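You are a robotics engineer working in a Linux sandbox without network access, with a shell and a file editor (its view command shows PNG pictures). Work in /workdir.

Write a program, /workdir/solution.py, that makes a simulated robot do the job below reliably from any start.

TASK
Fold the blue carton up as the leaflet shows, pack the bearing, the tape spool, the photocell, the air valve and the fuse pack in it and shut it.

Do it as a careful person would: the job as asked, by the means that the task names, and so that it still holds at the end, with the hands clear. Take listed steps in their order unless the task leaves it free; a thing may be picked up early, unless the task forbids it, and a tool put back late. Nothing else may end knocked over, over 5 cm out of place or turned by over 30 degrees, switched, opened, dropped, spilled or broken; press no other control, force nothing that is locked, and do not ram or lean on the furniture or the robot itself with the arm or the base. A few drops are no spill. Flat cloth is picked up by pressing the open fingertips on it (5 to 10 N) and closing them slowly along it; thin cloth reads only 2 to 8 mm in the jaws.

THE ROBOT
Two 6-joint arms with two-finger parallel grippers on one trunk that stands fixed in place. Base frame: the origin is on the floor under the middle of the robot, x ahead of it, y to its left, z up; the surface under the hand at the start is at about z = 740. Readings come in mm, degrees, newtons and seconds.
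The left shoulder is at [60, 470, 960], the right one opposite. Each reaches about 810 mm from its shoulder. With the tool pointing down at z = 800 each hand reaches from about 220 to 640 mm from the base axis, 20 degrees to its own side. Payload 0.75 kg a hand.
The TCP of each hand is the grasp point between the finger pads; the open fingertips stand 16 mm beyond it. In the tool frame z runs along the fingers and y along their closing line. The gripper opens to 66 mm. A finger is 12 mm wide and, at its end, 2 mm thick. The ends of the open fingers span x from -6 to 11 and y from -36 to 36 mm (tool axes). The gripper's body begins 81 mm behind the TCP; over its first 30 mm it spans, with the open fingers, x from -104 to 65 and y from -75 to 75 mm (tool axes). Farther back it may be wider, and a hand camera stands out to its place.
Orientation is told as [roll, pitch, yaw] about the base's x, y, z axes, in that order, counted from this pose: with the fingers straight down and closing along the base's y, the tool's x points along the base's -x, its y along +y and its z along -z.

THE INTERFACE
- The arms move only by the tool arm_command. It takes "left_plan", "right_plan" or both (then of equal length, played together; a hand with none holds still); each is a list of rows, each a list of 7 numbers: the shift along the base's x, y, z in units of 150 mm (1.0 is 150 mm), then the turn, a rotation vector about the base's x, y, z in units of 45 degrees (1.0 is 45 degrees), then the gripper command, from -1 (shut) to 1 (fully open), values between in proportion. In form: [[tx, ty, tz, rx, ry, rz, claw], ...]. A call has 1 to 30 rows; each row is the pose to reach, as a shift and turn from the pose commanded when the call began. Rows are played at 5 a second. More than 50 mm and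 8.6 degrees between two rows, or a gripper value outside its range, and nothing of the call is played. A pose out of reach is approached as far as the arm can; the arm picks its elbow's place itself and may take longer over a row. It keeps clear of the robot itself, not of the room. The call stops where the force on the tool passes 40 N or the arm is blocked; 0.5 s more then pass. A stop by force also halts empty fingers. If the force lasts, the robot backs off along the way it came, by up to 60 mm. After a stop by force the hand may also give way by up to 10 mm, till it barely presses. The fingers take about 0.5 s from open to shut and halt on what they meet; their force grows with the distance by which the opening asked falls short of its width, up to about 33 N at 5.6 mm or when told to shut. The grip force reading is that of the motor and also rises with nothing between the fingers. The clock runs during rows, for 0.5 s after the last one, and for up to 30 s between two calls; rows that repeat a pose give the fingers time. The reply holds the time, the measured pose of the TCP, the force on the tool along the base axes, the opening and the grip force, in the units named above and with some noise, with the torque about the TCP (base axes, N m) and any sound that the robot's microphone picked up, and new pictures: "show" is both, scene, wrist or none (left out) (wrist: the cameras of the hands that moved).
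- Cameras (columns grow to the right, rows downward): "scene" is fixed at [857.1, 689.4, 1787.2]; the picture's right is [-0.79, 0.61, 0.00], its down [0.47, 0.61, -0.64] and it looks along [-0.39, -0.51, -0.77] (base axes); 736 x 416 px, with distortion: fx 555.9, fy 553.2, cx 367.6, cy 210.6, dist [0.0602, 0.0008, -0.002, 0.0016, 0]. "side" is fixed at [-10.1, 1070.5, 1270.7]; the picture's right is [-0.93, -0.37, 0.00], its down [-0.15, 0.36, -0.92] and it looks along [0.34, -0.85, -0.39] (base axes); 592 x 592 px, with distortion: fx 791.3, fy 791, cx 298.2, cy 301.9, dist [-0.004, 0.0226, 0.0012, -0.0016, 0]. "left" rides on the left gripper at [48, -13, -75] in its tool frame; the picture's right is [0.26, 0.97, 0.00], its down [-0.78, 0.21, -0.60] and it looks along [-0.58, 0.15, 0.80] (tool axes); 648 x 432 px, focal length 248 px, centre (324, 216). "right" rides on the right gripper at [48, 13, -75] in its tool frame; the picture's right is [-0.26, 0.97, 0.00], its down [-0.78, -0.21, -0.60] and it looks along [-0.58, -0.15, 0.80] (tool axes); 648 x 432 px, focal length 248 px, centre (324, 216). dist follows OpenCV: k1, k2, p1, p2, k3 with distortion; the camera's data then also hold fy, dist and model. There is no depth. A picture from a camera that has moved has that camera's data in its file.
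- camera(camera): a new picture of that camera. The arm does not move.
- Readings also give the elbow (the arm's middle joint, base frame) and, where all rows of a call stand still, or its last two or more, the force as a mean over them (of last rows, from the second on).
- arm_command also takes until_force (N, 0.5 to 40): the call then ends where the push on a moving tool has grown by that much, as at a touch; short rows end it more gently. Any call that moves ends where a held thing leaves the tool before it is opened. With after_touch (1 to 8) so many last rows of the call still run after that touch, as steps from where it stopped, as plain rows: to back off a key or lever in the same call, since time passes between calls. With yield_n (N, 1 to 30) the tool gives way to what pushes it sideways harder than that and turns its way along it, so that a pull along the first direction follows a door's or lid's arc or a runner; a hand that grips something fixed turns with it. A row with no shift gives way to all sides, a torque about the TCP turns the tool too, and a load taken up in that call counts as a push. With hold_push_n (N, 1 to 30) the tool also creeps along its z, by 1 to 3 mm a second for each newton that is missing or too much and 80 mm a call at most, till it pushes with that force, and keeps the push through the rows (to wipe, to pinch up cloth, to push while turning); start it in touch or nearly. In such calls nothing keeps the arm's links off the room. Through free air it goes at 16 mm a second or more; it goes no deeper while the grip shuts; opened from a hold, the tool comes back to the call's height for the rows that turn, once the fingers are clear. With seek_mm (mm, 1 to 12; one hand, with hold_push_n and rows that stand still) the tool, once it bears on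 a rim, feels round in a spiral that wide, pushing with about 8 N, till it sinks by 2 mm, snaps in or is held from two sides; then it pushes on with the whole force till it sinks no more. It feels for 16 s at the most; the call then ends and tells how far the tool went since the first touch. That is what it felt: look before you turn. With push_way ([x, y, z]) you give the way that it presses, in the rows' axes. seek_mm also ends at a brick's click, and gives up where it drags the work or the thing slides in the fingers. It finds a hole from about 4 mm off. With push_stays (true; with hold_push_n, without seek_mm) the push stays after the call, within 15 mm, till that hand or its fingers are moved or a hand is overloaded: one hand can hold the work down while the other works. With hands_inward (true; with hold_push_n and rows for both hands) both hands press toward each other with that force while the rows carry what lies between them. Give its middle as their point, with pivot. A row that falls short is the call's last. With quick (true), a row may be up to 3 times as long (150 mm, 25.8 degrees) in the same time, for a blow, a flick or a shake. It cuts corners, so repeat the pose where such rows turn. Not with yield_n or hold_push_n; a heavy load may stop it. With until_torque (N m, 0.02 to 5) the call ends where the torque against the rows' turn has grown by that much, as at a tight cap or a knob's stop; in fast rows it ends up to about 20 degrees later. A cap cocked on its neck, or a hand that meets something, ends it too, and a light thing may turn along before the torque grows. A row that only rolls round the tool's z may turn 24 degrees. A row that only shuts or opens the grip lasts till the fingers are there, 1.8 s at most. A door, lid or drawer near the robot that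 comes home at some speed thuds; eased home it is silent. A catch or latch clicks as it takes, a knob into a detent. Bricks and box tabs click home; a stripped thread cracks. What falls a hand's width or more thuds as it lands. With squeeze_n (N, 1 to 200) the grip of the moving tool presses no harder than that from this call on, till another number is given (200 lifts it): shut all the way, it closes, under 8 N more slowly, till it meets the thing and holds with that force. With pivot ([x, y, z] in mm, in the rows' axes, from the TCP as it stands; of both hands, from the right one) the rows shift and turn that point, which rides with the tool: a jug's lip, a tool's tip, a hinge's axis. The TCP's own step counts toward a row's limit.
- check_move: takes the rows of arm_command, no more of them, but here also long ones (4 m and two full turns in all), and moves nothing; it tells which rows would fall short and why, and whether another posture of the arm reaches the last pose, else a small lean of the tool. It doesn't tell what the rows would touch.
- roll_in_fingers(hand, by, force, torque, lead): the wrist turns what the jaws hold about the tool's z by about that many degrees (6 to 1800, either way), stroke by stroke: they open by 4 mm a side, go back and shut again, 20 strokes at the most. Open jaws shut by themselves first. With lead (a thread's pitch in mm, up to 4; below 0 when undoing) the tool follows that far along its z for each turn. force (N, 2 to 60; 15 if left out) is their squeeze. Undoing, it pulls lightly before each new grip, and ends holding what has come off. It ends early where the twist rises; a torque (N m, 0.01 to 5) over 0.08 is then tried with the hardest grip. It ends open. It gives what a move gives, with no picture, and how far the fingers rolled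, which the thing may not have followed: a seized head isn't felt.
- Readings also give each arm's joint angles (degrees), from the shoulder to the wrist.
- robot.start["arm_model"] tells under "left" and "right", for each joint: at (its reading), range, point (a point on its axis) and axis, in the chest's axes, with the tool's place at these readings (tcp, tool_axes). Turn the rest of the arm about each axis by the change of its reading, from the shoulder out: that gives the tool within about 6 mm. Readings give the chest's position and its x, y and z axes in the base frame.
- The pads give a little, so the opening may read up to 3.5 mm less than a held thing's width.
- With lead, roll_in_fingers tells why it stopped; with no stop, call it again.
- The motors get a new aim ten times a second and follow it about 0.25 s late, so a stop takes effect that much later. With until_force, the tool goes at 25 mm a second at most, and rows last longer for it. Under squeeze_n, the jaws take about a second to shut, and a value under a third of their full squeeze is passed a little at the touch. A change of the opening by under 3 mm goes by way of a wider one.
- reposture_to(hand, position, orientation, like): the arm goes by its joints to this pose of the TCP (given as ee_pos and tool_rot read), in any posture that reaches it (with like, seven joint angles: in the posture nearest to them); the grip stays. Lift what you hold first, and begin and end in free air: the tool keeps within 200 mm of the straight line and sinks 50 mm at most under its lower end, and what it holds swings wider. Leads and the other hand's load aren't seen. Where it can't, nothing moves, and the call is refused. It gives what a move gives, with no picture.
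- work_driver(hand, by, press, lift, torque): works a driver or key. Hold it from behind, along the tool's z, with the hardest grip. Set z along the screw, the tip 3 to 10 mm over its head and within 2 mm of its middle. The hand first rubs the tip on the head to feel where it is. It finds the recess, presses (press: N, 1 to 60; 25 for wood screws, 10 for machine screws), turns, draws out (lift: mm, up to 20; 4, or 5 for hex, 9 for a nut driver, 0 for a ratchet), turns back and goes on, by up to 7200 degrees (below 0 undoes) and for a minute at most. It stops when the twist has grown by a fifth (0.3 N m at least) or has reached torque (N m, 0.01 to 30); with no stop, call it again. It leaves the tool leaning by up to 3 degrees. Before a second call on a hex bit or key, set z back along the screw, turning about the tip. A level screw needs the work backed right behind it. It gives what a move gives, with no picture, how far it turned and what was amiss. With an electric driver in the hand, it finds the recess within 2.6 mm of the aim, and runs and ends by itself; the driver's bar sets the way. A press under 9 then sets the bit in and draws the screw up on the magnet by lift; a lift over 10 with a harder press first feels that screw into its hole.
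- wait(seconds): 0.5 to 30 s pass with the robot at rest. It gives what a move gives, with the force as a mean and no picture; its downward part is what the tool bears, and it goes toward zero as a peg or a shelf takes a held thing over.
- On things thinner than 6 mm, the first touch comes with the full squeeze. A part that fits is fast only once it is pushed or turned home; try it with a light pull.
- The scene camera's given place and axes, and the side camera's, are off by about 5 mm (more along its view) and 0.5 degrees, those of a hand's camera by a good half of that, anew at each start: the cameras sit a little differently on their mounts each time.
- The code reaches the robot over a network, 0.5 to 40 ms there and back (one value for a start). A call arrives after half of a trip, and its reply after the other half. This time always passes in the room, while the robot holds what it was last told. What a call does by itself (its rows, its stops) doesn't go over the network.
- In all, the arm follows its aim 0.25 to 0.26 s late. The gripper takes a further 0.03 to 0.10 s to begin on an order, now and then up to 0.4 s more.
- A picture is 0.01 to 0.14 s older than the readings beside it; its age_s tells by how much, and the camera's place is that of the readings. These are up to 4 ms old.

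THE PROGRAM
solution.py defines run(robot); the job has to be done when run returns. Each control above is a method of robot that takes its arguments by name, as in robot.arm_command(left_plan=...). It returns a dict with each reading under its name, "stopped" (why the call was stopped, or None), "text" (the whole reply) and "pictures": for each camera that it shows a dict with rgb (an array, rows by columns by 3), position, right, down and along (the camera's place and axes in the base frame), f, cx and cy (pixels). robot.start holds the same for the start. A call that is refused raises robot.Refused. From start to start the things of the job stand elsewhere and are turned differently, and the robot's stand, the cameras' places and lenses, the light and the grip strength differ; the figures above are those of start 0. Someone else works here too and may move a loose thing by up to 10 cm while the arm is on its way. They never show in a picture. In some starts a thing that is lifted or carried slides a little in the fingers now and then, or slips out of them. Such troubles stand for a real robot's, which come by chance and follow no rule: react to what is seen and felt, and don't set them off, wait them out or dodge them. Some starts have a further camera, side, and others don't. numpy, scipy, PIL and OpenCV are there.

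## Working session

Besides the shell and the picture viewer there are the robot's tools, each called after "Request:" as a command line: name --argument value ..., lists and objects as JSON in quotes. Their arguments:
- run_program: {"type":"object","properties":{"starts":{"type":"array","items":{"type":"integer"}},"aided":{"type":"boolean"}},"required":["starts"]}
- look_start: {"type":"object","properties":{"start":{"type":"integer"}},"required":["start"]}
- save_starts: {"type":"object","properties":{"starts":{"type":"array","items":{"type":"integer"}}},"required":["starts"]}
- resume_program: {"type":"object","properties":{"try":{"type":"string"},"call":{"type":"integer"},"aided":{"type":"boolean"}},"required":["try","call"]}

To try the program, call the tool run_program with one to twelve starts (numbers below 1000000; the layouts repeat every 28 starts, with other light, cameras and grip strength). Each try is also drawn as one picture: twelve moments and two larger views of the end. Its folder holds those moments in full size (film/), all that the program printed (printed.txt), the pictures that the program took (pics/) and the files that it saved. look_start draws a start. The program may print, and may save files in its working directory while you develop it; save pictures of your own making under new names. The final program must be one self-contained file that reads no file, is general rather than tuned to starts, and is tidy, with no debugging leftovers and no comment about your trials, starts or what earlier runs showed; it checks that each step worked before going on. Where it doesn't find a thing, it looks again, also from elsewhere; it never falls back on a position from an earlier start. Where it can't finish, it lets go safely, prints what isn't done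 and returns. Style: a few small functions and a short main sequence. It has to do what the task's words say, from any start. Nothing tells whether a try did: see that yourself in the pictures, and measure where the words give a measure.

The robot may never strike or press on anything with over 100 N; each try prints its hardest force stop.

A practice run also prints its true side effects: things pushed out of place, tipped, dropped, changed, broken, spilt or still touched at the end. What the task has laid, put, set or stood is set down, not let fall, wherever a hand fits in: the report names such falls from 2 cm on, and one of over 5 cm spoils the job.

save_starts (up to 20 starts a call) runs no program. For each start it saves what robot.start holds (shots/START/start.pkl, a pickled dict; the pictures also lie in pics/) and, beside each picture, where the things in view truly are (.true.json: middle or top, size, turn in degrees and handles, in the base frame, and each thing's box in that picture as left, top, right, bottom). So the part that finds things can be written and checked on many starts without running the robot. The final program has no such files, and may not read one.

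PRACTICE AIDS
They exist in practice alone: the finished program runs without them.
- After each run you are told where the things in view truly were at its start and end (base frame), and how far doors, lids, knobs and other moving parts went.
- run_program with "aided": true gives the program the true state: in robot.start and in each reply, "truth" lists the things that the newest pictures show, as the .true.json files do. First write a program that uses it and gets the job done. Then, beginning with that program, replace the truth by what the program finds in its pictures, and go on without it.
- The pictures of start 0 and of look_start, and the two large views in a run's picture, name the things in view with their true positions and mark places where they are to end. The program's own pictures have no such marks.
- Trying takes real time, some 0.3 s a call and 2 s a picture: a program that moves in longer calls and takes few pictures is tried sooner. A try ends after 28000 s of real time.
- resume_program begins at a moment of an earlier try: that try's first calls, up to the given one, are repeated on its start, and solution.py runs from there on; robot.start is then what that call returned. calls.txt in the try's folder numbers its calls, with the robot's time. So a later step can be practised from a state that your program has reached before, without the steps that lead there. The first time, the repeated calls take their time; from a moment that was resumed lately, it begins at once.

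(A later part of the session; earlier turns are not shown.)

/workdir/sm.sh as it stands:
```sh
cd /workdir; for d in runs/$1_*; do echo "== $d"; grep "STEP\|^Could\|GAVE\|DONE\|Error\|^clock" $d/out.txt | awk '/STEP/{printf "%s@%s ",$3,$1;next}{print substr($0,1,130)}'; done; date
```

Request:
run_program --starts '[32,48,51,35]' --aided true

```text
start 32: the program ran to its end; ended at 403 s after 121 calls; force stops 0; side effects: none; picture: runs/078_start32/film.png
truly, at the start (base frame, mm): blue carton middle [401.0, 98.0, 741.0], turned 163.0 degrees; bearing middle [708.0, 277.0, 749.0], turned -125.0 degrees; blue carton inside top [400.0, 96.0, 743.0], turned 163.0 degrees; tape spool middle [293.0, 454.0, 749.0], turned -105.0 degrees; photocell middle [347.0, 334.0, 749.0], turned -14.0 degrees; air valve middle [329.0, -356.0, 750.0], turned -23.0 degrees; fuse pack middle [429.0, -330.0, 749.0], turned 23.0 degrees; blue carton lid middle [339.0, -99.0, 741.0], turned to 0.0 degrees (shut 90.0, open 0.0); blue carton right front ear middle [317.0, 236.0, 741.0], turned to -0.0 degrees (shut 90.0, open 0.0); blue carton lid flap middle [311.0, -191.0, 741.0], turned to 0.0 degrees (shut 90.0, open 0.0); blue carton back wall middle [369.0, -3.0, 741.0], turned to -0.0 degrees (shut 90.0, open 0.0); blue carton right lid wing middle [233.0, -70.0, 741.0], turned to 0.0 degrees (shut 90.0, open 0.0); blue carton inner wall middle [448.0, 250.0, 741.0], turned to 0.0 degrees (shut 90.0, open 0.0); blue carton wall top middle [440.0, 225.0, 741.0], turned to -0.0 degrees (shut 90.0, open 0.0); blue carton left lid wing middle [444.0, -135.0, 741.0], turned to 0.0 degrees (shut 90.0, open 0.0); blue carton front wall middle [432.0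, 199.0, 741.0], turned to -0.0 degrees (shut 90.0, open 0.0)
truly, at the end (base frame, mm): blue carton middle [394.0, 16.0, 741.0], turned 179.0 degrees; bearing middle [708.0, 277.0, 749.0], turned -125.0 degrees; blue carton inside top [394.0, 14.0, 743.0], turned 179.0 degrees; tape spool middle [293.0, 454.0, 749.0], turned -105.0 degrees; photocell middle [347.0, 334.0, 749.0], turned -14.0 degrees; air valve middle [324.0, -404.0, 750.0], turned -22.0 degrees; fuse pack middle [426.0, -391.0, 749.0], turned 24.0 degrees; blue carton inner wall middle [397.0, 147.0, 784.0], turned to 16.8 degrees (shut 90.0, open 0.0); blue carton right back ear middle [315.0, -61.0, 772.0], turned to 88.7 degrees (shut 90.0, open 0.0); blue carton wall top middle [397.0, 145.0, 757.0], turned to 55.7 degrees (shut 90.0, open 0.0); blue carton left back ear middle [470.0, -65.0, 773.0], turned to 87.8 degrees (shut 90.0, open 0.0); blue carton back wall middle [392.0, -90.0, 742.0], turned to 0.0 degrees (shut 90.0, open 0.0); blue carton front wall middle [396.0, 121.0, 748.0], turned to 15.2 degrees (shut 90.0, open 0.0); blue carton right side middle [291.0, 18.0, 765.0], turned to 74.5 degrees (shut 90.0, open 0.0); blue carton left side middle [498.0, 14.0, 765.0], turned to 72.2 degrees (shut 90.0, open 0.0); blue carton left front ear middle [472.0, 94.0, 773.0], turned to 86.4 degrees (shut 90.0, open 0.0)
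truly, parts that move: blue carton lid turns from 90 (shut) to 0 (open) degrees: 0 at the start, -0.2 to 0 on the way, 0 at the end; blue carton right front ear turns from 90 (shut) to 0 (open) degrees: -0 at the start, -78.9 to 169.8 on the way, 88.6 at the end; blue carton lid flap turns from 90 (shut) to 0 (open) degrees: 0 at the start, 0 to 0 on the way, 0 at the end; blue carton back wall turns from 90 (shut) to 0 (open) degrees: -0 at the start, -0.7 to 0.6 on the way, 0 at the end; blue carton right lid wing turns from 90 (shut) to 0 (open) degrees: 0 at the start, 0 to 0.1 on the way, 0.1 at the end; blue carton inner wall turns from 90 (shut) to 0 (open) degrees: 0 at the start, 0 to 40.2 on the way, 16.8 at the end; blue carton wall top turns from 90 (shut) to 0 (open) degrees: -0 at the start, -0.1 to 115.7 on the way, 55.7 at the end; blue carton left lid wing turns from 90 (shut) to 0 (open) degrees: 0 at the start, 0 to 0 on the way, 0 at the end

start 48: the program ran to its end; ended at 718 s after 177 calls; force stops 0; side effects: none; picture: runs/078_start48/film.png
truly, at the start (base frame, mm): blue carton middle [381.0, -75.0, 741.0], turned 8.0 degrees; bearing middle [306.0, 415.0, 749.0], turned -148.0 degrees; blue carton inside top [381.0, -73.0, 743.0], turned 8.0 degrees; tape spool middle [399.0, 375.0, 749.0], turned -29.0 degrees; photocell middle [541.0, 328.0, 749.0], turned -20.0 degrees; air valve middle [288.0, -320.0, 750.0], turned 106.0 degrees; fuse pack middle [400.0, -410.0, 749.0], turned -151.0 degrees; blue carton left side middle [262.0, -92.0, 741.0], turned to 0.0 degrees (shut 90.0, open 0.0); blue carton left front ear middle [277.0, -199.0, 741.0], turned to -0.0 degrees (shut 90.0, open 0.0); blue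 carton front wall middle [396.0, -180.0, 741.0], turned to -0.0 degrees (shut 90.0, open 0.0); blue carton wall top middle [400.0, -207.0, 741.0], turned to -0.0 degrees (shut 90.0, open 0.0); blue carton lid flap middle [338.0, 224.0, 741.0], turned to 0.0 degrees (shut 90.0, open 0.0); blue carton lid middle [352.0, 129.0, 741.0], turned to 0.0 degrees (shut 90.0, open 0.0); blue carton inner wall middle [404.0, -233.0, 741.0], turned to 0.0 degrees (shut 90.0, open 0.0); blue carton left lid wing middle [242.0, 116.0, 741.0], turned to 0.0 degrees (shut 90.0, open 0.0); blue carton left back ear middle [247.0, 12.0, 741.0], turned to 0.0 degrees (shut 90.0, open 0.0)
truly, at the end (base frame, mm): blue carton middle [393.0, -10.0, 742.0], turned -4.0 degrees; bearing middle [306.0, 415.0, 749.0], turned -148.0 degrees; blue carton inside top [393.0, -8.0, 743.0], turned -4.0 degrees; tape spool middle [399.0, 375.0, 749.0], turned -29.0 degrees; photocell middle [541.0, 328.0, 749.0], turned -20.0 degrees; air valve middle [288.0, -320.0, 750.0], turned 106.0 degrees; fuse pack middle [400.0, -410.0, 749.0], turned -151.0 degrees; blue carton inner wall middle [383.0, -142.0, 774.0], turned to 7.4 degrees (shut 90.0, open 0.0); blue carton left back ear middle [329.0, 72.0, 765.0], turned to 92.0 degrees (shut 90.0, open 0.0); blue carton left side middle [297.0, -3.0, 766.0], turned to 92.1 degrees (shut 90.0, open 0.0); blue carton right front ear middle [459.0, -95.0, 771.0], turned to 85.5 degrees (shut 90.0, open 0.0); blue carton wall top middle [383.0, -140.0, 747.0], turned to 75.9 degrees (shut 90.0, open 0.0); blue carton front wall middle [385.0, -115.0, 742.0], turned to 2.1 degrees (shut 90.0, open 0.0); blue carton left front ear middle [321.0, -82.0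, 764.0], turned to 92.1 degrees (shut 90.0, open 0.0); blue carton back wall middle [400.0, 96.0, 742.0], turned to -0.1 degrees (shut 90.0, open 0.0); blue carton right side middle [493.0, -17.0, 765.0], turned to 79.0 degrees (shut 90.0, open 0.0)
truly, parts that move: blue carton left side turns from 90 (shut) to 0 (open) degrees: 0 at the start, 0 to 161.2 on the way, 92.1 at the end; blue carton left front ear turns from 90 (shut) to 0 (open) degrees: -0 at the start, -78.8 to 170.1 on the way, 92.1 at the end; blue carton front wall turns from 90 (shut) to 0 (open) degrees: -0 at the start, -5.2 to 41.4 on the way, 2.1 at the end; blue carton wall top turns from 90 (shut) to 0 (open) degrees: -0 at the start, -0.1 to 144.4 on the way, 75.9 at the end; blue carton lid flap turns from 90 (shut) to 0 (open) degrees: 0 at the start, 0 to 0 on the way, 0 at the end; blue carton lid turns from 90 (shut) to 0 (open) degrees: 0 at the start, -0.2 to 0.1 on the way, 0.1 at the end; blue carton inner wall turns from 90 (shut) to 0 (open) degrees: 0 at the start, 0 to 21.8 on the way, 7.4 at the end; blue carton left lid wing turns from 90 (shut) to 0 (open) degrees: 0 at the start, 0 to 0 on the way, 0 at the end

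start 51: the program ran to its end; ended at 390 s after 122 calls; force stops 2, the hardest at 40 N; side effects: none; picture: runs/078_start51/film.png
truly, at the start (base frame, mm): blue carton middle [477.0, -56.0, 741.0], turned -175.0 degrees; bearing middle [450.0, 419.0, 749.0], turned 63.0 degrees; blue carton inside top [478.0, -57.0, 743.0], turned -175.0 degrees; tape spool middle [703.0, 198.0, 749.0], turned -156.0 degrees; photocell middle [653.0, 113.0, 749.0], turned 179.0 degrees; air valve middle [540.0, -524.0, 750.0], turned 96.0 degrees; fuse pack middle [384.0, -483.0, 749.0], turned 37.0 degrees; blue carton right back ear middle [367.0, -171.0, 741.0], turned to 0.0 degrees (shut 90.0, open 0.0); blue carton right lid wing middle [386.0, -274.0, 741.0], turned to 0.0 degrees (shut 90.0, open 0.0); blue carton back wall middle [487.0, -161.0, 741.0], turned to -0.0 degrees (shut 90.0, open 0.0); blue carton lid middle [496.0, -261.0, 741.0], turned to 0.0 degrees (shut 90.0, open 0.0); blue carton right side middle [357.0, -67.0, 741.0], turned to 0.0 degrees (shut 90.0, open 0.0); blue carton lid flap middle [505.0, -357.0, 741.0], turned to 0.0 degrees (shut 90.0, open 0.0); blue carton left back ear middle [607.0, -150.0, 741.0], turned to 0.0 degrees (shut 90.0, open 0.0); blue carton left lid wing middle [606.0, -254.0, 741.0], turned to 0.0 degrees (shut 90.0, open 0.0); blue carton right front ear middle [348.0, 40.0, 741.0], turned to -0.0 degrees (shut 90.0, open 0.0)
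truly, at the end (base frame, mm): blue carton middle [397.0, -27.0, 741.0], turned 173.0 degrees; bearing middle [450.0, 419.0, 749.0], turned 63.0 degrees; blue carton inside top [397.0, -29.0, 743.0], turned 173.0 degrees; tape spool middle [703.0, 198.0, 749.0], turned -156.0 degrees; photocell middle [653.0, 113.0, 749.0], turned 179.0 degrees; air valve middle [540.0, -524.0, 750.0], turned 96.0 degrees; fuse pack middle [384.0, -483.0, 749.0], turned 37.0 degrees; blue carton inner wall middle [412.0, 101.0, 804.0], turned to 1.5 degrees (shut 90.0, open 0.0); blue carton wall top middle [410.0, 87.0, 781.0], turned to 5.1 degrees (shut 90.0, open 0.0); blue carton left front ear middle [475.0, 45.0, 767.0], turned to 85.6 degrees (shut 90.0, open 0.0); blue carton front wall middle [408.0, 69.0, 760.0], turned to 50.1 degrees (shut 90.0, open 0.0); blue carton right side middle [301.0, -16.0, 766.0], turned to 88.3 degrees (shut 90.0, open 0.0); blue carton left side middle [495.0, -38.0, 766.0], turned to 86.8 degrees (shut 90.0, open 0.0); blue carton right back ear middle [319.0, -97.0, 766.0], turned to 88.9 degrees (shut 90.0, open 0.0); blue carton left back ear middle [459.0, -114.0, 767.0], turned to 87.7 degrees (shut 90.0, open 0.0); blue carton right front ear middle [339.0, 58.0, 766.0], turned to 91.1 degrees (shut 90.0, open 0.0)
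truly, parts that move: blue carton right back ear turns from 90 (shut) to 0 (open) degrees: 0 at the start, -78.8 to 172 on the way, 88.9 at the end; blue carton right lid wing turns from 90 (shut) to 0 (open) degrees: 0 at the start, 0 to 0.1 on the way, 0.1 at the end; blue carton back wall turns from 90 (shut) to 0 (open) degrees: -0 at the start, -0.1 to 0.6 on the way, -0 at the end; blue carton lid turns from 90 (shut) to 0 (open) degrees: 0 at the start, -0.2 to 0.1 on the way, 0.1 at the end; blue carton right side turns from 90 (shut) to 0 (open) degrees: 0 at the start, 0 to 161.4 on the way, 88.3 at the end; blue carton lid flap turns from 90 (shut) to 0 (open) degrees: 0 at the start, 0 to 0.1 on the way, 0.1 at the end; blue carton left back ear turns from 90 (shut) to 0 (open) degrees: 0 at the start, -63.2 to 171.3 on the way, 87.7 at the end; blue carton left lid wing turns from 90 (shut) to 0 (open) degrees: 0 at the start, 0 to 1.1 on the way, 0.9 at the end

start 35: the program ran to its end; ended at 438 s after 130 calls; force stops 1, the hardest at 40 N; side effects: none; picture: runs/078_start35/film.png
truly, at the start (base frame, mm): blue carton middle [405.0, 77.0, 741.0], turned 161.0 degrees; bearing middle [276.0, 414.0, 749.0], turned -132.0 degrees; blue carton inside top [404.0, 75.0, 743.0], turned 161.0 degrees; tape spool middle [662.0, 292.0, 749.0], turned -60.0 degrees; photocell middle [340.0, 316.0, 749.0], turned 9.0 degrees; air valve middle [319.0, -375.0, 750.0], turned 166.0 degrees; fuse pack middle [563.0, -306.0, 749.0], turned -47.0 degrees; blue carton lid middle [337.0, -118.0, 741.0], turned to 0.0 degrees (shut 90.0, open 0.0); blue carton back wall middle [370.0, -23.0, 741.0], turned to -0.0 degrees (shut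 90.0, open 0.0); blue carton inner wall middle [458.0, 228.0, 741.0], turned to 0.0 degrees (shut 90.0, open 0.0); blue carton wall top middle [449.0, 202.0, 741.0], turned to -0.0 degrees (shut 90.0, open 0.0); blue carton front wall middle [440.0, 176.0, 741.0], turned to -0.0 degrees (shut 90.0, open 0.0); blue carton right front ear middle [327.0, 218.0, 741.0], turned to -0.0 degrees (shut 90.0, open 0.0); blue carton right lid wing middle [231.0, -84.0, 741.0], turned to 0.0 degrees (shut 90.0, open 0.0); blue carton left lid wing middle [440.0, -158.0, 741.0], turned to 0.0 degrees (shut 90.0, open 0.0); blue carton lid flap middle [305.0, -209.0, 741.0], turned to 0.0 degrees (shut 90.0, open 0.0)
truly, at the end (base frame, mm): blue carton middle [362.0, 7.0, 741.0], turned -171.0 degrees; bearing middle [276.0, 414.0, 749.0], turned -132.0 degrees; blue carton inside top [363.0, 6.0, 743.0], turned -171.0 degrees; tape spool middle [662.0, 292.0, 749.0], turned -60.0 degrees; photocell middle [340.0, 316.0, 749.0], turned 9.0 degrees; air valve middle [319.0, -375.0, 750.0], turned 166.0 degrees; fuse pack middle [563.0, -306.0, 749.0], turned -47.0 degrees; blue carton right back ear middle [289.0, -85.0, 776.0], turned to 87.0 degrees (shut 90.0, open 0.0); blue carton left front ear middle [418.0, 97.0, 767.0], turned to 86.8 degrees (shut 90.0, open 0.0); blue carton right lid wing middle [287.0, -217.0, 742.0], turned to 1.1 degrees (shut 90.0, open 0.0); blue carton back wall middle [379.0, -97.0, 741.0], turned to 0.0 degrees (shut 90.0, open 0.0); blue carton right side middle [254.0, -10.0, 762.0], turned to 57.3 degrees (shut 90.0, open 0.0); blue carton left side middle [459.0, 23.0, 766.0], turned to 86.3 degrees (shut 90.0, open 0.0); blue carton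 inner wall middle [343.0, 125.0, 781.0], turned to 31.7 degrees (shut 90.0, open 0.0); blue carton lid middle [395.0, -196.0, 741.0], turned to -0.0 degrees (shut 90.0, open 0.0); blue carton wall top middle [342.0, 134.0, 757.0], turned to 69.2 degrees (shut 90.0, open 0.0)
truly, parts that move: blue carton lid turns from 90 (shut) to 0 (open) degrees: 0 at the start, -0.2 to 0.2 on the way, -0 at the end; blue carton back wall turns from 90 (shut) to 0 (open) degrees: -0 at the start, -0.2 to 0.5 on the way, 0 at the end; blue carton inner wall turns from 90 (shut) to 0 (open) degrees: 0 at the start, 0 to 65.4 on the way, 31.7 at the end; blue carton wall top turns from 90 (shut) to 0 (open) degrees: -0 at the start, -0 to 117.3 on the way, 69.2 at the end; blue carton front wall turns from 90 (shut) to 0 (open) degrees: -0 at the start, -0.1 to 48.9 on the way, 11.4 at the end; blue carton right front ear turns from 90 (shut) to 0 (open) degrees: -0 at the start, -20.8 to 163.9 on the way, 65.2 at the end; blue carton right lid wing turns from 90 (shut) to 0 (open) degrees: 0 at the start, 0 to 1.1 on the way, 1.1 at the end; blue carton left lid wing turns from 90 (shut) to 0 (open) degrees: 0 at the start, 0 to 0 on the way, 0 at the end
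```

```bash
cd /workdir && sh sm.sh 077
```

```text
== runs/077_*
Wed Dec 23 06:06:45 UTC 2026grep: runs/077_*/out.txt: No such file or directory
```

```bash
cd /workdir && sh sm.sh 078 | cut -c1-220 | head -150; wc -l src/*.py
```

```text
== runs/078_start32
0@0 1@18 2@22 3@56 4@62 5@77 Could not fold the front wall over them: the carton is not as it was expected
Could not fold the front wall over them: the carton is not as it was expected
GAVE UP
clock 402.5
== runs/078_start35
0@0 1@8 2@12 3@44 4@50 5@68 Could not fold the front wall over them: the carton does not come along
Could not fold the front wall over them: stopped in row 5 (left hand): the force on the tool passed its limit at 40 N (the reading
GAVE UP
clock 438.4
== runs/078_start48
0@0 1@8 2@12 Could not fold the sides up: out of reach
3@65 4@72 5@86 Could not fold the front wall over them: the tabs do not click home
Could not fold the front wall over them: the tabs do not click home
GAVE UP
clock 717.6
== runs/078_start51
0@0 1@8 Could not bring the blank within reach: the carton is not as it was expected
2@34 3@67 4@73 5@87 Could not fold the front wall over them: stopped in row 3 (left hand): the force on the tool passed its limit at 40 N (the reading
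Could not fold the front wall over them: stopped in row 15 (left hand): the force on the tool passed its limit at 40 N (the readin
GAVE UP
clock 390.5
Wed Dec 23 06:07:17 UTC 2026
  272 src/a_arm.py
  282 src/b_see.py
   76 src/b_things.py
   86 src/c_hands.py
  161 src/d_pack.py
  324 src/e_job.py
   25 src/f_main.py
 1226 total
```

```bash
cd /workdir && cat src/e_job.py src/f_main.py
```

```text
def on_lid(wall, lid, along_lid, flap=0, along_flap=0):
    """A point on the outside of the lid or its flap, with the creases at these angles."""
    return (81.6 * Y + 1.5 * Z + 48.1 * arc(Y, Z, wall) + along_lid * arc(Y, Z, wall + lid)
            + along_flap * arc(Y, Z, wall + lid + flap) + 1.5 * arc(Y, Z, wall + lid + flap - 90))


def lid_tip(wall, lid):
    """Where a fingertip lies behind the end of the lid."""
    return on_lid(wall, lid, 154) + Z - 18 * arc(Y, Z, max(wall + lid, 48))


class Job(Packer):
    """The folding. Each step looks first and does what is still missing, so it can be repeated."""

    def slide(self, goal):
        """Cage the flat blank between two fingertips in opposite notches, and move it."""
        self.clear_room()
        pairs = [{self.front: np.array([98.0 * sign, -142, 0]), self.back: np.array([-110.0 * sign, 141, 0])}
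                 for sign in (1, -1)]
        notches = min(pairs, key=lambda pair: max(arm.strain(self.at(p)) for arm, p in pair.items()))
        for arm, p in notches.items():
            self.hover(arm, p + 80 * Z, arm.trailing(self.at(p)), bow=0)
        self.look(*self.arms, moved=4)
        for arm, p in notches.items():
            self.move(arm, p * [1.15, 1.07, 0] + 20 * Z, gap=0, rows=4)
        for arm, height in self.touch({arm: p * [1.15, 1.07, 0] + Z for arm, p in notches.items()}).items():
            notches[arm][2] = height
        for pose in np.linspace(self.pose, goal, int(abs(goal - self.pose) @ [1, 1, 3] / 12) + 2):
            self.place(pose)
            for arm, p in notches.items():
                way = unit(p - self.local(arm.aim()[0]))
                self.move(arm, p, 2 * way - unit(p) - 3 * Z, R=arm.trailing(self.at(p)), step=12)
        self.play()
        for arm, p in notches.items():
            arm.to(arm.tip(), push=0 * Z)
            self.move(arm, 1.1 * p + 30 * Z)
            self.move(arm, p + 80 * Z, gap=OPEN)
        self.look(*self.arms, moved=8)

    def pull(self, goal):
        """Move the carton by its near side, once that stands."""
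        arm, p = self.front, 97 * X - 20 * Y + 25 * Z
        self.park(self.back)
        self.play(free=True)
        self.hover(arm, p, self.tool(15 * Y, Y), 40)
        arm.to(gap=0, rows=3)
        self.play()
        self.place(goal)
        self.move(arm, p, R=self.tool(15 * Y, Y), step=12)
        arm.to(rows=2)
        arm.to(gap=OPEN, rows=3)
        self.rise(arm, 110)
        self.look(arm, moved=8)

    def centre(self, forward=0):
        """Bring the carton to where both hands reach it."""
        for _ in range(4):
            if (abs(self.pose - self.work_pose(forward)) < [10, 16, 3.5]).all():
                return
            (self.slide if self.carton["near side"] < 60 else self.pull)(self.work_pose(forward))
        raise Failed("the carton does not come along")

    def sweep(self, arm, hinge, out, width, start, top):
        """Turn a panel up with one fingertip, which bites on its cut edge and then rolls round it."""
        edge, slack, bite = hinge + width * out + Z, 0 * Z, BITE * (start < 40)
        self.move(arm, edge + 6 * out + 20 * Z)
        if bite:
            edge[2] = self.touch({arm: edge + 6 * out})[arm]
            self.shove(arm, edge, -3 * Z - bite * out, rows=5)
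            self.shove(arm, edge, -1 * Z - bite * out)
            self.play()
            slack = self.local(arm.tip()) - edge

        def tip(angle):
            return (edge + slack * max(0, 1 - angle / 90) + width * (arc(out, Z, angle) - out)
                    + np.interp(angle, [50, 90], [0, 1]) * (1.5 * arc(out, Z, angle - 90) - 4 * arc(out, Z, angle)))
        for angle in [*range(0, 24, 4), *np.linspace(24, top, (top - 24) // 7 + 1)][0 if bite else 6:]:
            biting = np.interp(angle, [45, 85, 110], [bite, -2, 0])
            self.shove(arm, tip(angle), 220 / width * min(1, angle / 13) * arc(Z, -out, min(angle, 155))
                       - biting * arc(out, Z, angle), gap=np.interp(angle, [50, 100], [OPEN, 30]))
        self.peek()
        for force in range(12, 33, 4):
            if top > 150 and arm.force < 29 and self.local(arm.tip())[2] > edge[2] + 13:
                self.move(arm, push=force * arc(Z, -out, 160), rows=2)
                self.peek()
        self.move(arm, push=-biting / 2 * arc(out, Z, top))
        for angle in (0.8 * top, 0.65 * top, 0.5 * top):
            self.shove(arm, tip(angle), 0 * Z)
        self.move(arm, tip(0.5 * top) + 10 * out)

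    def fold(self, arm, name, hinge, out, width, R, top, wanted):
        """Pry a panel up and bend it over, until it springs back no farther than to the angle wanted."""
        for _ in range(8):
            self.hover(arm, hinge + (width + 6) * out + 72 * Z, R, out=out)
            self.look(arm, moved=3)
            angle = sum(self.carton[crease] for crease in self.watched[0])
            if angle >= wanted:
                return
            self.sweep(arm, hinge, out, width, angle, top if angle > 8 or top < 90 else 45)
            self.carton[name] = wanted if angle > 8 else 12
        raise Failed(f"the {name} does not stay up")

    def side_tool(self, arm, out):
        return self.tool(-8 * out + (22 if out[0] > 0 else 40) * self.inward(arm), self.inward(arm))

    def hold_base(self, arm):
        self.centre()
        if arm.push.any():
            return
        self.park(self.other(arm))
        self.play(free=True)
        if arm is self.front:
            self.hold(arm, 10 * Y - 10 * X, 42 * Y + 8 * X, Y)
        else:
            self.hold(arm, 40 * Y, -40 * Y, -Y)

    def fold_sides(self):
        for where, out in SIDES:
            self.hold_base(self.front)
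            self.watched = [{where + " side": range(0, 109, 6)}, {where + " front ear": range(-60, 13, 6)},
                            {where + " back ear": range(-60, 13, 6)}]
            self.fold(self.back, where + " side", 96.5 * out + 40 * Y, out, 48.2, self.side_tool(self.back, out),
                      top=152, wanted=68)

    def fold_ear(self, arm, where, out):
        end, name = -self.inward(arm), f"{where} {'front' if arm is self.front else 'back'} ear"
        self.watched = [{where + " side": range(54, 103, 8), name: range(-60, 115, 6)}]

        def tip(angle):
            return 97 * out + 78.3 * end + 46 * arc(end, -out, angle) + 3 * arc(out, end, angle) + 11 * Z
        for _ in range(4):
            self.hover(arm, tip(0) - 30 * out + 65 * Z, self.side_tool(arm, out), out=out)
            self.look(arm)
            if self.carton[name] > 70:
                return
            start = max(self.carton[name] - 35, -70)
            self.move(arm, tip(start) + 60 * Z)
            self.move(arm, tip(start))
            for angle in np.linspace(start, 163, int((163 - start) / 10)):
                self.move(arm, tip(angle), 1.5 * arc(-out, -end, angle), gap=np.interp(angle, [90, 130], [OPEN, 20]))
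            self.play()
            for angle in np.linspace(163, 75, 6):
                self.move(arm, tip(angle), 0 * Z)
            self.carton[name] = 85
        raise Failed(f"the {name} does not stay in")

    def right_side(self, arm, where, out):
        """Push a side upright, or its ear would stand in the way of the front wall's top."""
        self.watched = [{where + " side": range(60, 97, 4)}]
        for force in (2.5, 3.5, 5):
            if self.carton[where + " side"] > 87:
                return
            self.hover(arm, 135 * out - 30 * Y + 34 * Z, self.side_tool(arm, out), out=out)
            self.shove(arm, 97 * out - 30 * Y + 36 * Z, -force * out, step=10)
            self.peek()
            self.shove(arm, 120 * out - 30 * Y + 40 * Z, 0 * Z)
            self.hover(arm, 70 * out - 124 * Y + 76 * Z, self.side_tool(arm, out), out=out, bow=0)
            self.carton[where + " side"] = 90
            self.look(arm)

    def fold_ears(self, end):
        arm = getattr(self, end)
        for where, out in SIDES[::-1]:
            self.hold_base(self.other(arm))
            self.fold_ear(arm, where, out)
            if end == "front":
                self.right_side(arm, where, out)

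    def wall_tool(self, lean):
        return self.tool(lean * Y - 4 * X, -X)

    def roll_wall(self, arm):
        """Raise the front wall and break its upper crease by pressing close to it, or the inner crease would take
        all the bending. Then one fingertip strokes the wall over the ears while the other keeps it upright."""
        raising = (-171, 11, 30, 0, 6, 2), (-157, 39, 32, 0, 5, 0), (-130, 60, 34, 0, 3, 1), (-100, 67, 32, 0, 3, 0)
        breaking = ((-80, 67, 28, 0, 3, -1), (-70, 63, 22, 0, 3, -4), (-67, 58, 15, 0, 2, -10), (-66, 50, 10, 0, 0, -11),
                    (-66, 50, 10, 0, 0, -11), (-59, 65, 0, 5, 1, 0), (-57, 65, 0, 66, 1, -1))
        stroking = ((-52, 68, 34, 64, 2, -2), (-44, 55, 30, 50, 1, -5), (-44, 40, 20, 45, 0, -7),
                    (-50, 26, 8, 37, -2, -6), (-57, 17, 0, 30, -3, -3), (-73, 15, 0, 14, -6, 0))
        self.hover(arm, -45 * X - 186 * Y + 9 * Z, self.wall_tool(30), 0, Y)
        for y, z, lean, gap, *push in raising + breaking + stroking:
            self.shove(arm, [-45, y, z], np.r_[0, push], R=self.wall_tool(lean), gap=gap, step=12, rows=2)

    def latch_wall(self):
        """One hand pinches the foot of the doubled wall and eases off, while the other presses the tabs home."""
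        front, back = self.front, self.back
        self.use(front, front.aim()[1])
        self.shove(front, [-45, -78, 15], 0 * Y, gap=0, rows=5)
        self.peek()
        if front.width < 16:
            self.hold(back, np.array([68, -70, 48]), -32 * X - 14 * Y, -Y)
            for force in (22, 26, 30):
                if not self.clicks:
                    self.move(back, push=-force * Z, rows=3)
                    front.to(gap=0, rows=3)
                    front.to(gap=10, rows=12)
                    self.peek()
            self.rise(back)
            self.move(back, [85, 60, 90], step=40)
            self.peek()
        front.to(gap=OPEN, rows=3)

    def look_from_front(self):
        self.hover(self.front, -120 * Y + 90 * Z, self.tool(8 * Y, Y))
        self.look(self.front)

    def fold_front(self):
        for _ in range(3):
            if self.clicks:
                break
            self.hold_base(self.back)
            if self.carton["front wall"] < 20:
                self.watched = [{"front wall": range(0, 61, 10), "wall top": range(0, 61, 6)}]
                self.fold(self.front, "wall top", -131 * Y, -Y, 51.7, self.wall_tool(22), top=55, wanted=11)
            self.watched = [{"front wall": range(0, 91, 10), "wall top": range(10, 91, 20), "inner wall": range(0, 91, 15)}]
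            self.roll_wall(self.front)
            self.latch_wall()
            if not self.clicks:
                self.look_from_front()
        if not self.clicks:
            raise Failed("the tabs do not click home")
        self.watched = []
        self.carton["front wall"] = self.carton["wall top"] = self.carton["inner wall"] = 90
        self.look_from_front()

    def fold_lid_edges(self):
        self.park(self.back)
        self.hold(self.front, 205 * Y, 44 * Y - 8 * X, Y)
        for where, out in SIDES:
            self.watched = [{where + " wing": range(0, 121, 6)}]
            self.fold(self.back, where + " wing", 92 * out + 254 * Y, out, 39.4, self.tool(-8 * out - 33 * Y, -Y),
                      top=175, wanted=84)
        self.watched = [{"flap": range(0, 121, 6)}]
        self.fold(self.back, "flap", 282.9 * Y - 25 * X, Y, 39.5, self.tool(8 * X - 15 * Y, -X), top=125, wanted=55)

    def raise_back(self):
        """Tip the lid up by the root of its flap, then get under it and stand the back wall up."""
        arm, R = self.back, self.tool(-45 * Y, -X)
        self.watched = [{"back wall": range(0, 57, 4), "lid": range(0, 16, 3)}]
        self.hold(self.front, -10 * Y, 30 * Y + 6 * X, -X)
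        for _ in range(6):
            self.park(arm)
            self.look(arm)
            slope = self.carton["back wall"] + self.carton["lid"]
            if slope > 28:
                self.watched = []
                return
            self.hover(arm, 330 * Y + 75 * Z, R, out=Y, bow=0)
            if slope < 9:
                self.move(arm, 315 * Y + 5 * Z)
                for lid in np.linspace(0, 44, 8):
                    self.shove(arm, on_lid(0, lid, 153.2, 67, 4), arc(Z, -Y, lid) - 10 * arc(Y, Z, lid), rows=1 if lid else 6)
                self.shove(arm, lid_tip(0, 18) + 25 * Y + 20 * Z, 0 * Z)
                continue
            self.move(arm, lid_tip(0, slope) + 30 * Y, gap=0)
            for wall in np.linspace(0, 90, 14):
                push = 1.5 * arc(Z, -Y, wall + 25) - np.interp(wall, [10, 40], [5, 0]) * arc(Y, Z, wall + 15)
                self.shove(arm, lid_tip(wall, min(30, slope + wall)), push, rows=1 if wall else 3, step=30)
            self.play()
            for wall in np.linspace(90, 20, 8):
                self.shove(arm, lid_tip(wall, 5 + wall / 4), 0 * Z, step=30)
            self.move(arm, 330 * Y + 75 * Z)
            self.carton["back wall"], self.carton["lid"] = 30, 13
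        raise Failed("the back wall does not come up")

    def shut_lid(self):
        front, back = self.front, self.back
        self.park(back)
        self.look_from_front()
        self.hold(front, -80 * Y + 48 * Z - 60 * X, 52 * Y - 5 * X, Y, 9)
        self.hover(back, 325 * Y + 90 * Z, self.tool(-42 * Y, -X), 0, -Y)
        self.move(back, 20 * X + lid_tip(20, 10))
        for wall, lid in np.linspace((35, 14), (75, 45), 8):
            self.move(back, 20 * X + lid_tip(wall, lid), arc(Z, -Y, wall + lid), step=30)
        for wall, lid, r in np.linspace((80, 52, 130), (87, 64, 55), 6):
            self.move(back, 20 * X + on_lid(wall, lid, r), 150 / r * arc(Z, -Y, wall + lid), step=30)
        self.play()
        self.move(back, 20 * X + on_lid(88, 66, 42), R=self.tool(-17 * Y, -X))
        self.move(back, gap=OPEN, rows=5)
        self.move(back, R=self.tool(-34 * Y, -X), rows=2)
        self.move(back, 20 * X + on_lid(88, 66, 53))
        self.peek()  # dev
        self.move(front, push=0 * Z)
        self.move(front, -110 * Y + 85 * Z - 60 * X)
        self.carton["back wall"], self.carton["lid"] = 88, 72
        self.hover(front, on_lid(88, 70, 153.2, 60, 20) - 25 * Y, self.tool(45 * Y, -X), 0)
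        self.move(back, 20 * X + on_lid(88, 72, 55), R=self.tool(-30 * Y, -X), rows=2)
        self.watched = [{"back wall": range(70, 95, 4), "lid": range(45, 97, 3)}, {"flap": range(50, 101, 6)}]
        self.peek()  # dev
        for flap in range(60, 111, 10):
            self.move(front, on_lid(88, 72, 153.2, flap, 20), (flap - 60) / 6 * arc(Y, Z, 250 + flap))
        self.peek()  # dev
        for lid in range(74, 83, 2):
            self.move(front, on_lid(88, lid, 153.2, 182 - lid, 20))
            self.move(back, 20 * X + on_lid(88, lid, 55), R=self.tool((lid - 102) * Y, -X))
        self.peek()  # dev
        self.move(front, -95 * Y + 70 * Z, 0 * Z, rows=3)
        self.play()
        self.move(back, 20 * X + on_lid(90, 91, 55), -10 * Z, R=self.tool(-15 * Y, -X), rows=4)
        self.peek()  # dev
        self.move(front, -95 * Y + 95 * Z)
        self.move(front, -55 * Y + 95 * Z)
        self.move(front, -55 * Y + 50 * Z, -8 * Z)
        self.play()
        self.rise(back, 120)
        self.play()
        self.carton["lid"], self.carton["flap"] = 93, 87
        self.park(back)
        self.park(front)
        self.look(front, moved=6)
        if self.carton["back wall"] + self.carton["lid"] < 176:
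            raise Failed("the lid has sprung open")

    def steps(self):
        return ([("clear room for the blank", self.clear_room), ("bring the blank within reach", self.centre),
                 ("fold the sides up", self.fold_sides)]
                + [(f"fold the {end} ears in", functools.partial(self.fold_ears, end)) for end in ("back", "front")]
                + [("fold the front wall over them", self.fold_front),
                   ("pull the tray forward", lambda: self.centre(65)),
                   ("fold the lid's wings and flap", self.fold_lid_edges), ("fold the back wall up", self.raise_back)]
                + [(f"pack the {part.name}", functools.partial(self.pack, part)) for part in self.parts]
                + [("shut the lid", self.shut_lid)])


def attempt(job, name, step):
    """Try a step a few times. After a failure or a stop, let go and look at everything again."""
    for _ in range(TRIES):
        try:
            if job.lost:
                job.survey()
            step()
            return True
        except (Failed, job.robot.Refused) as why:
            print(f"Could not {name}: {why}")
            job.lost = True
        finally:
            if job.lost:
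                job.let_go()
    return False


def run(robot):
    job = Job(robot)
    steps = job.steps()
    while steps and attempt(job, *steps[0]):
        steps.pop(0)
    print("Not done: " + ", ".join(name for name, _ in steps) if steps else "The carton is packed and shut.")
```

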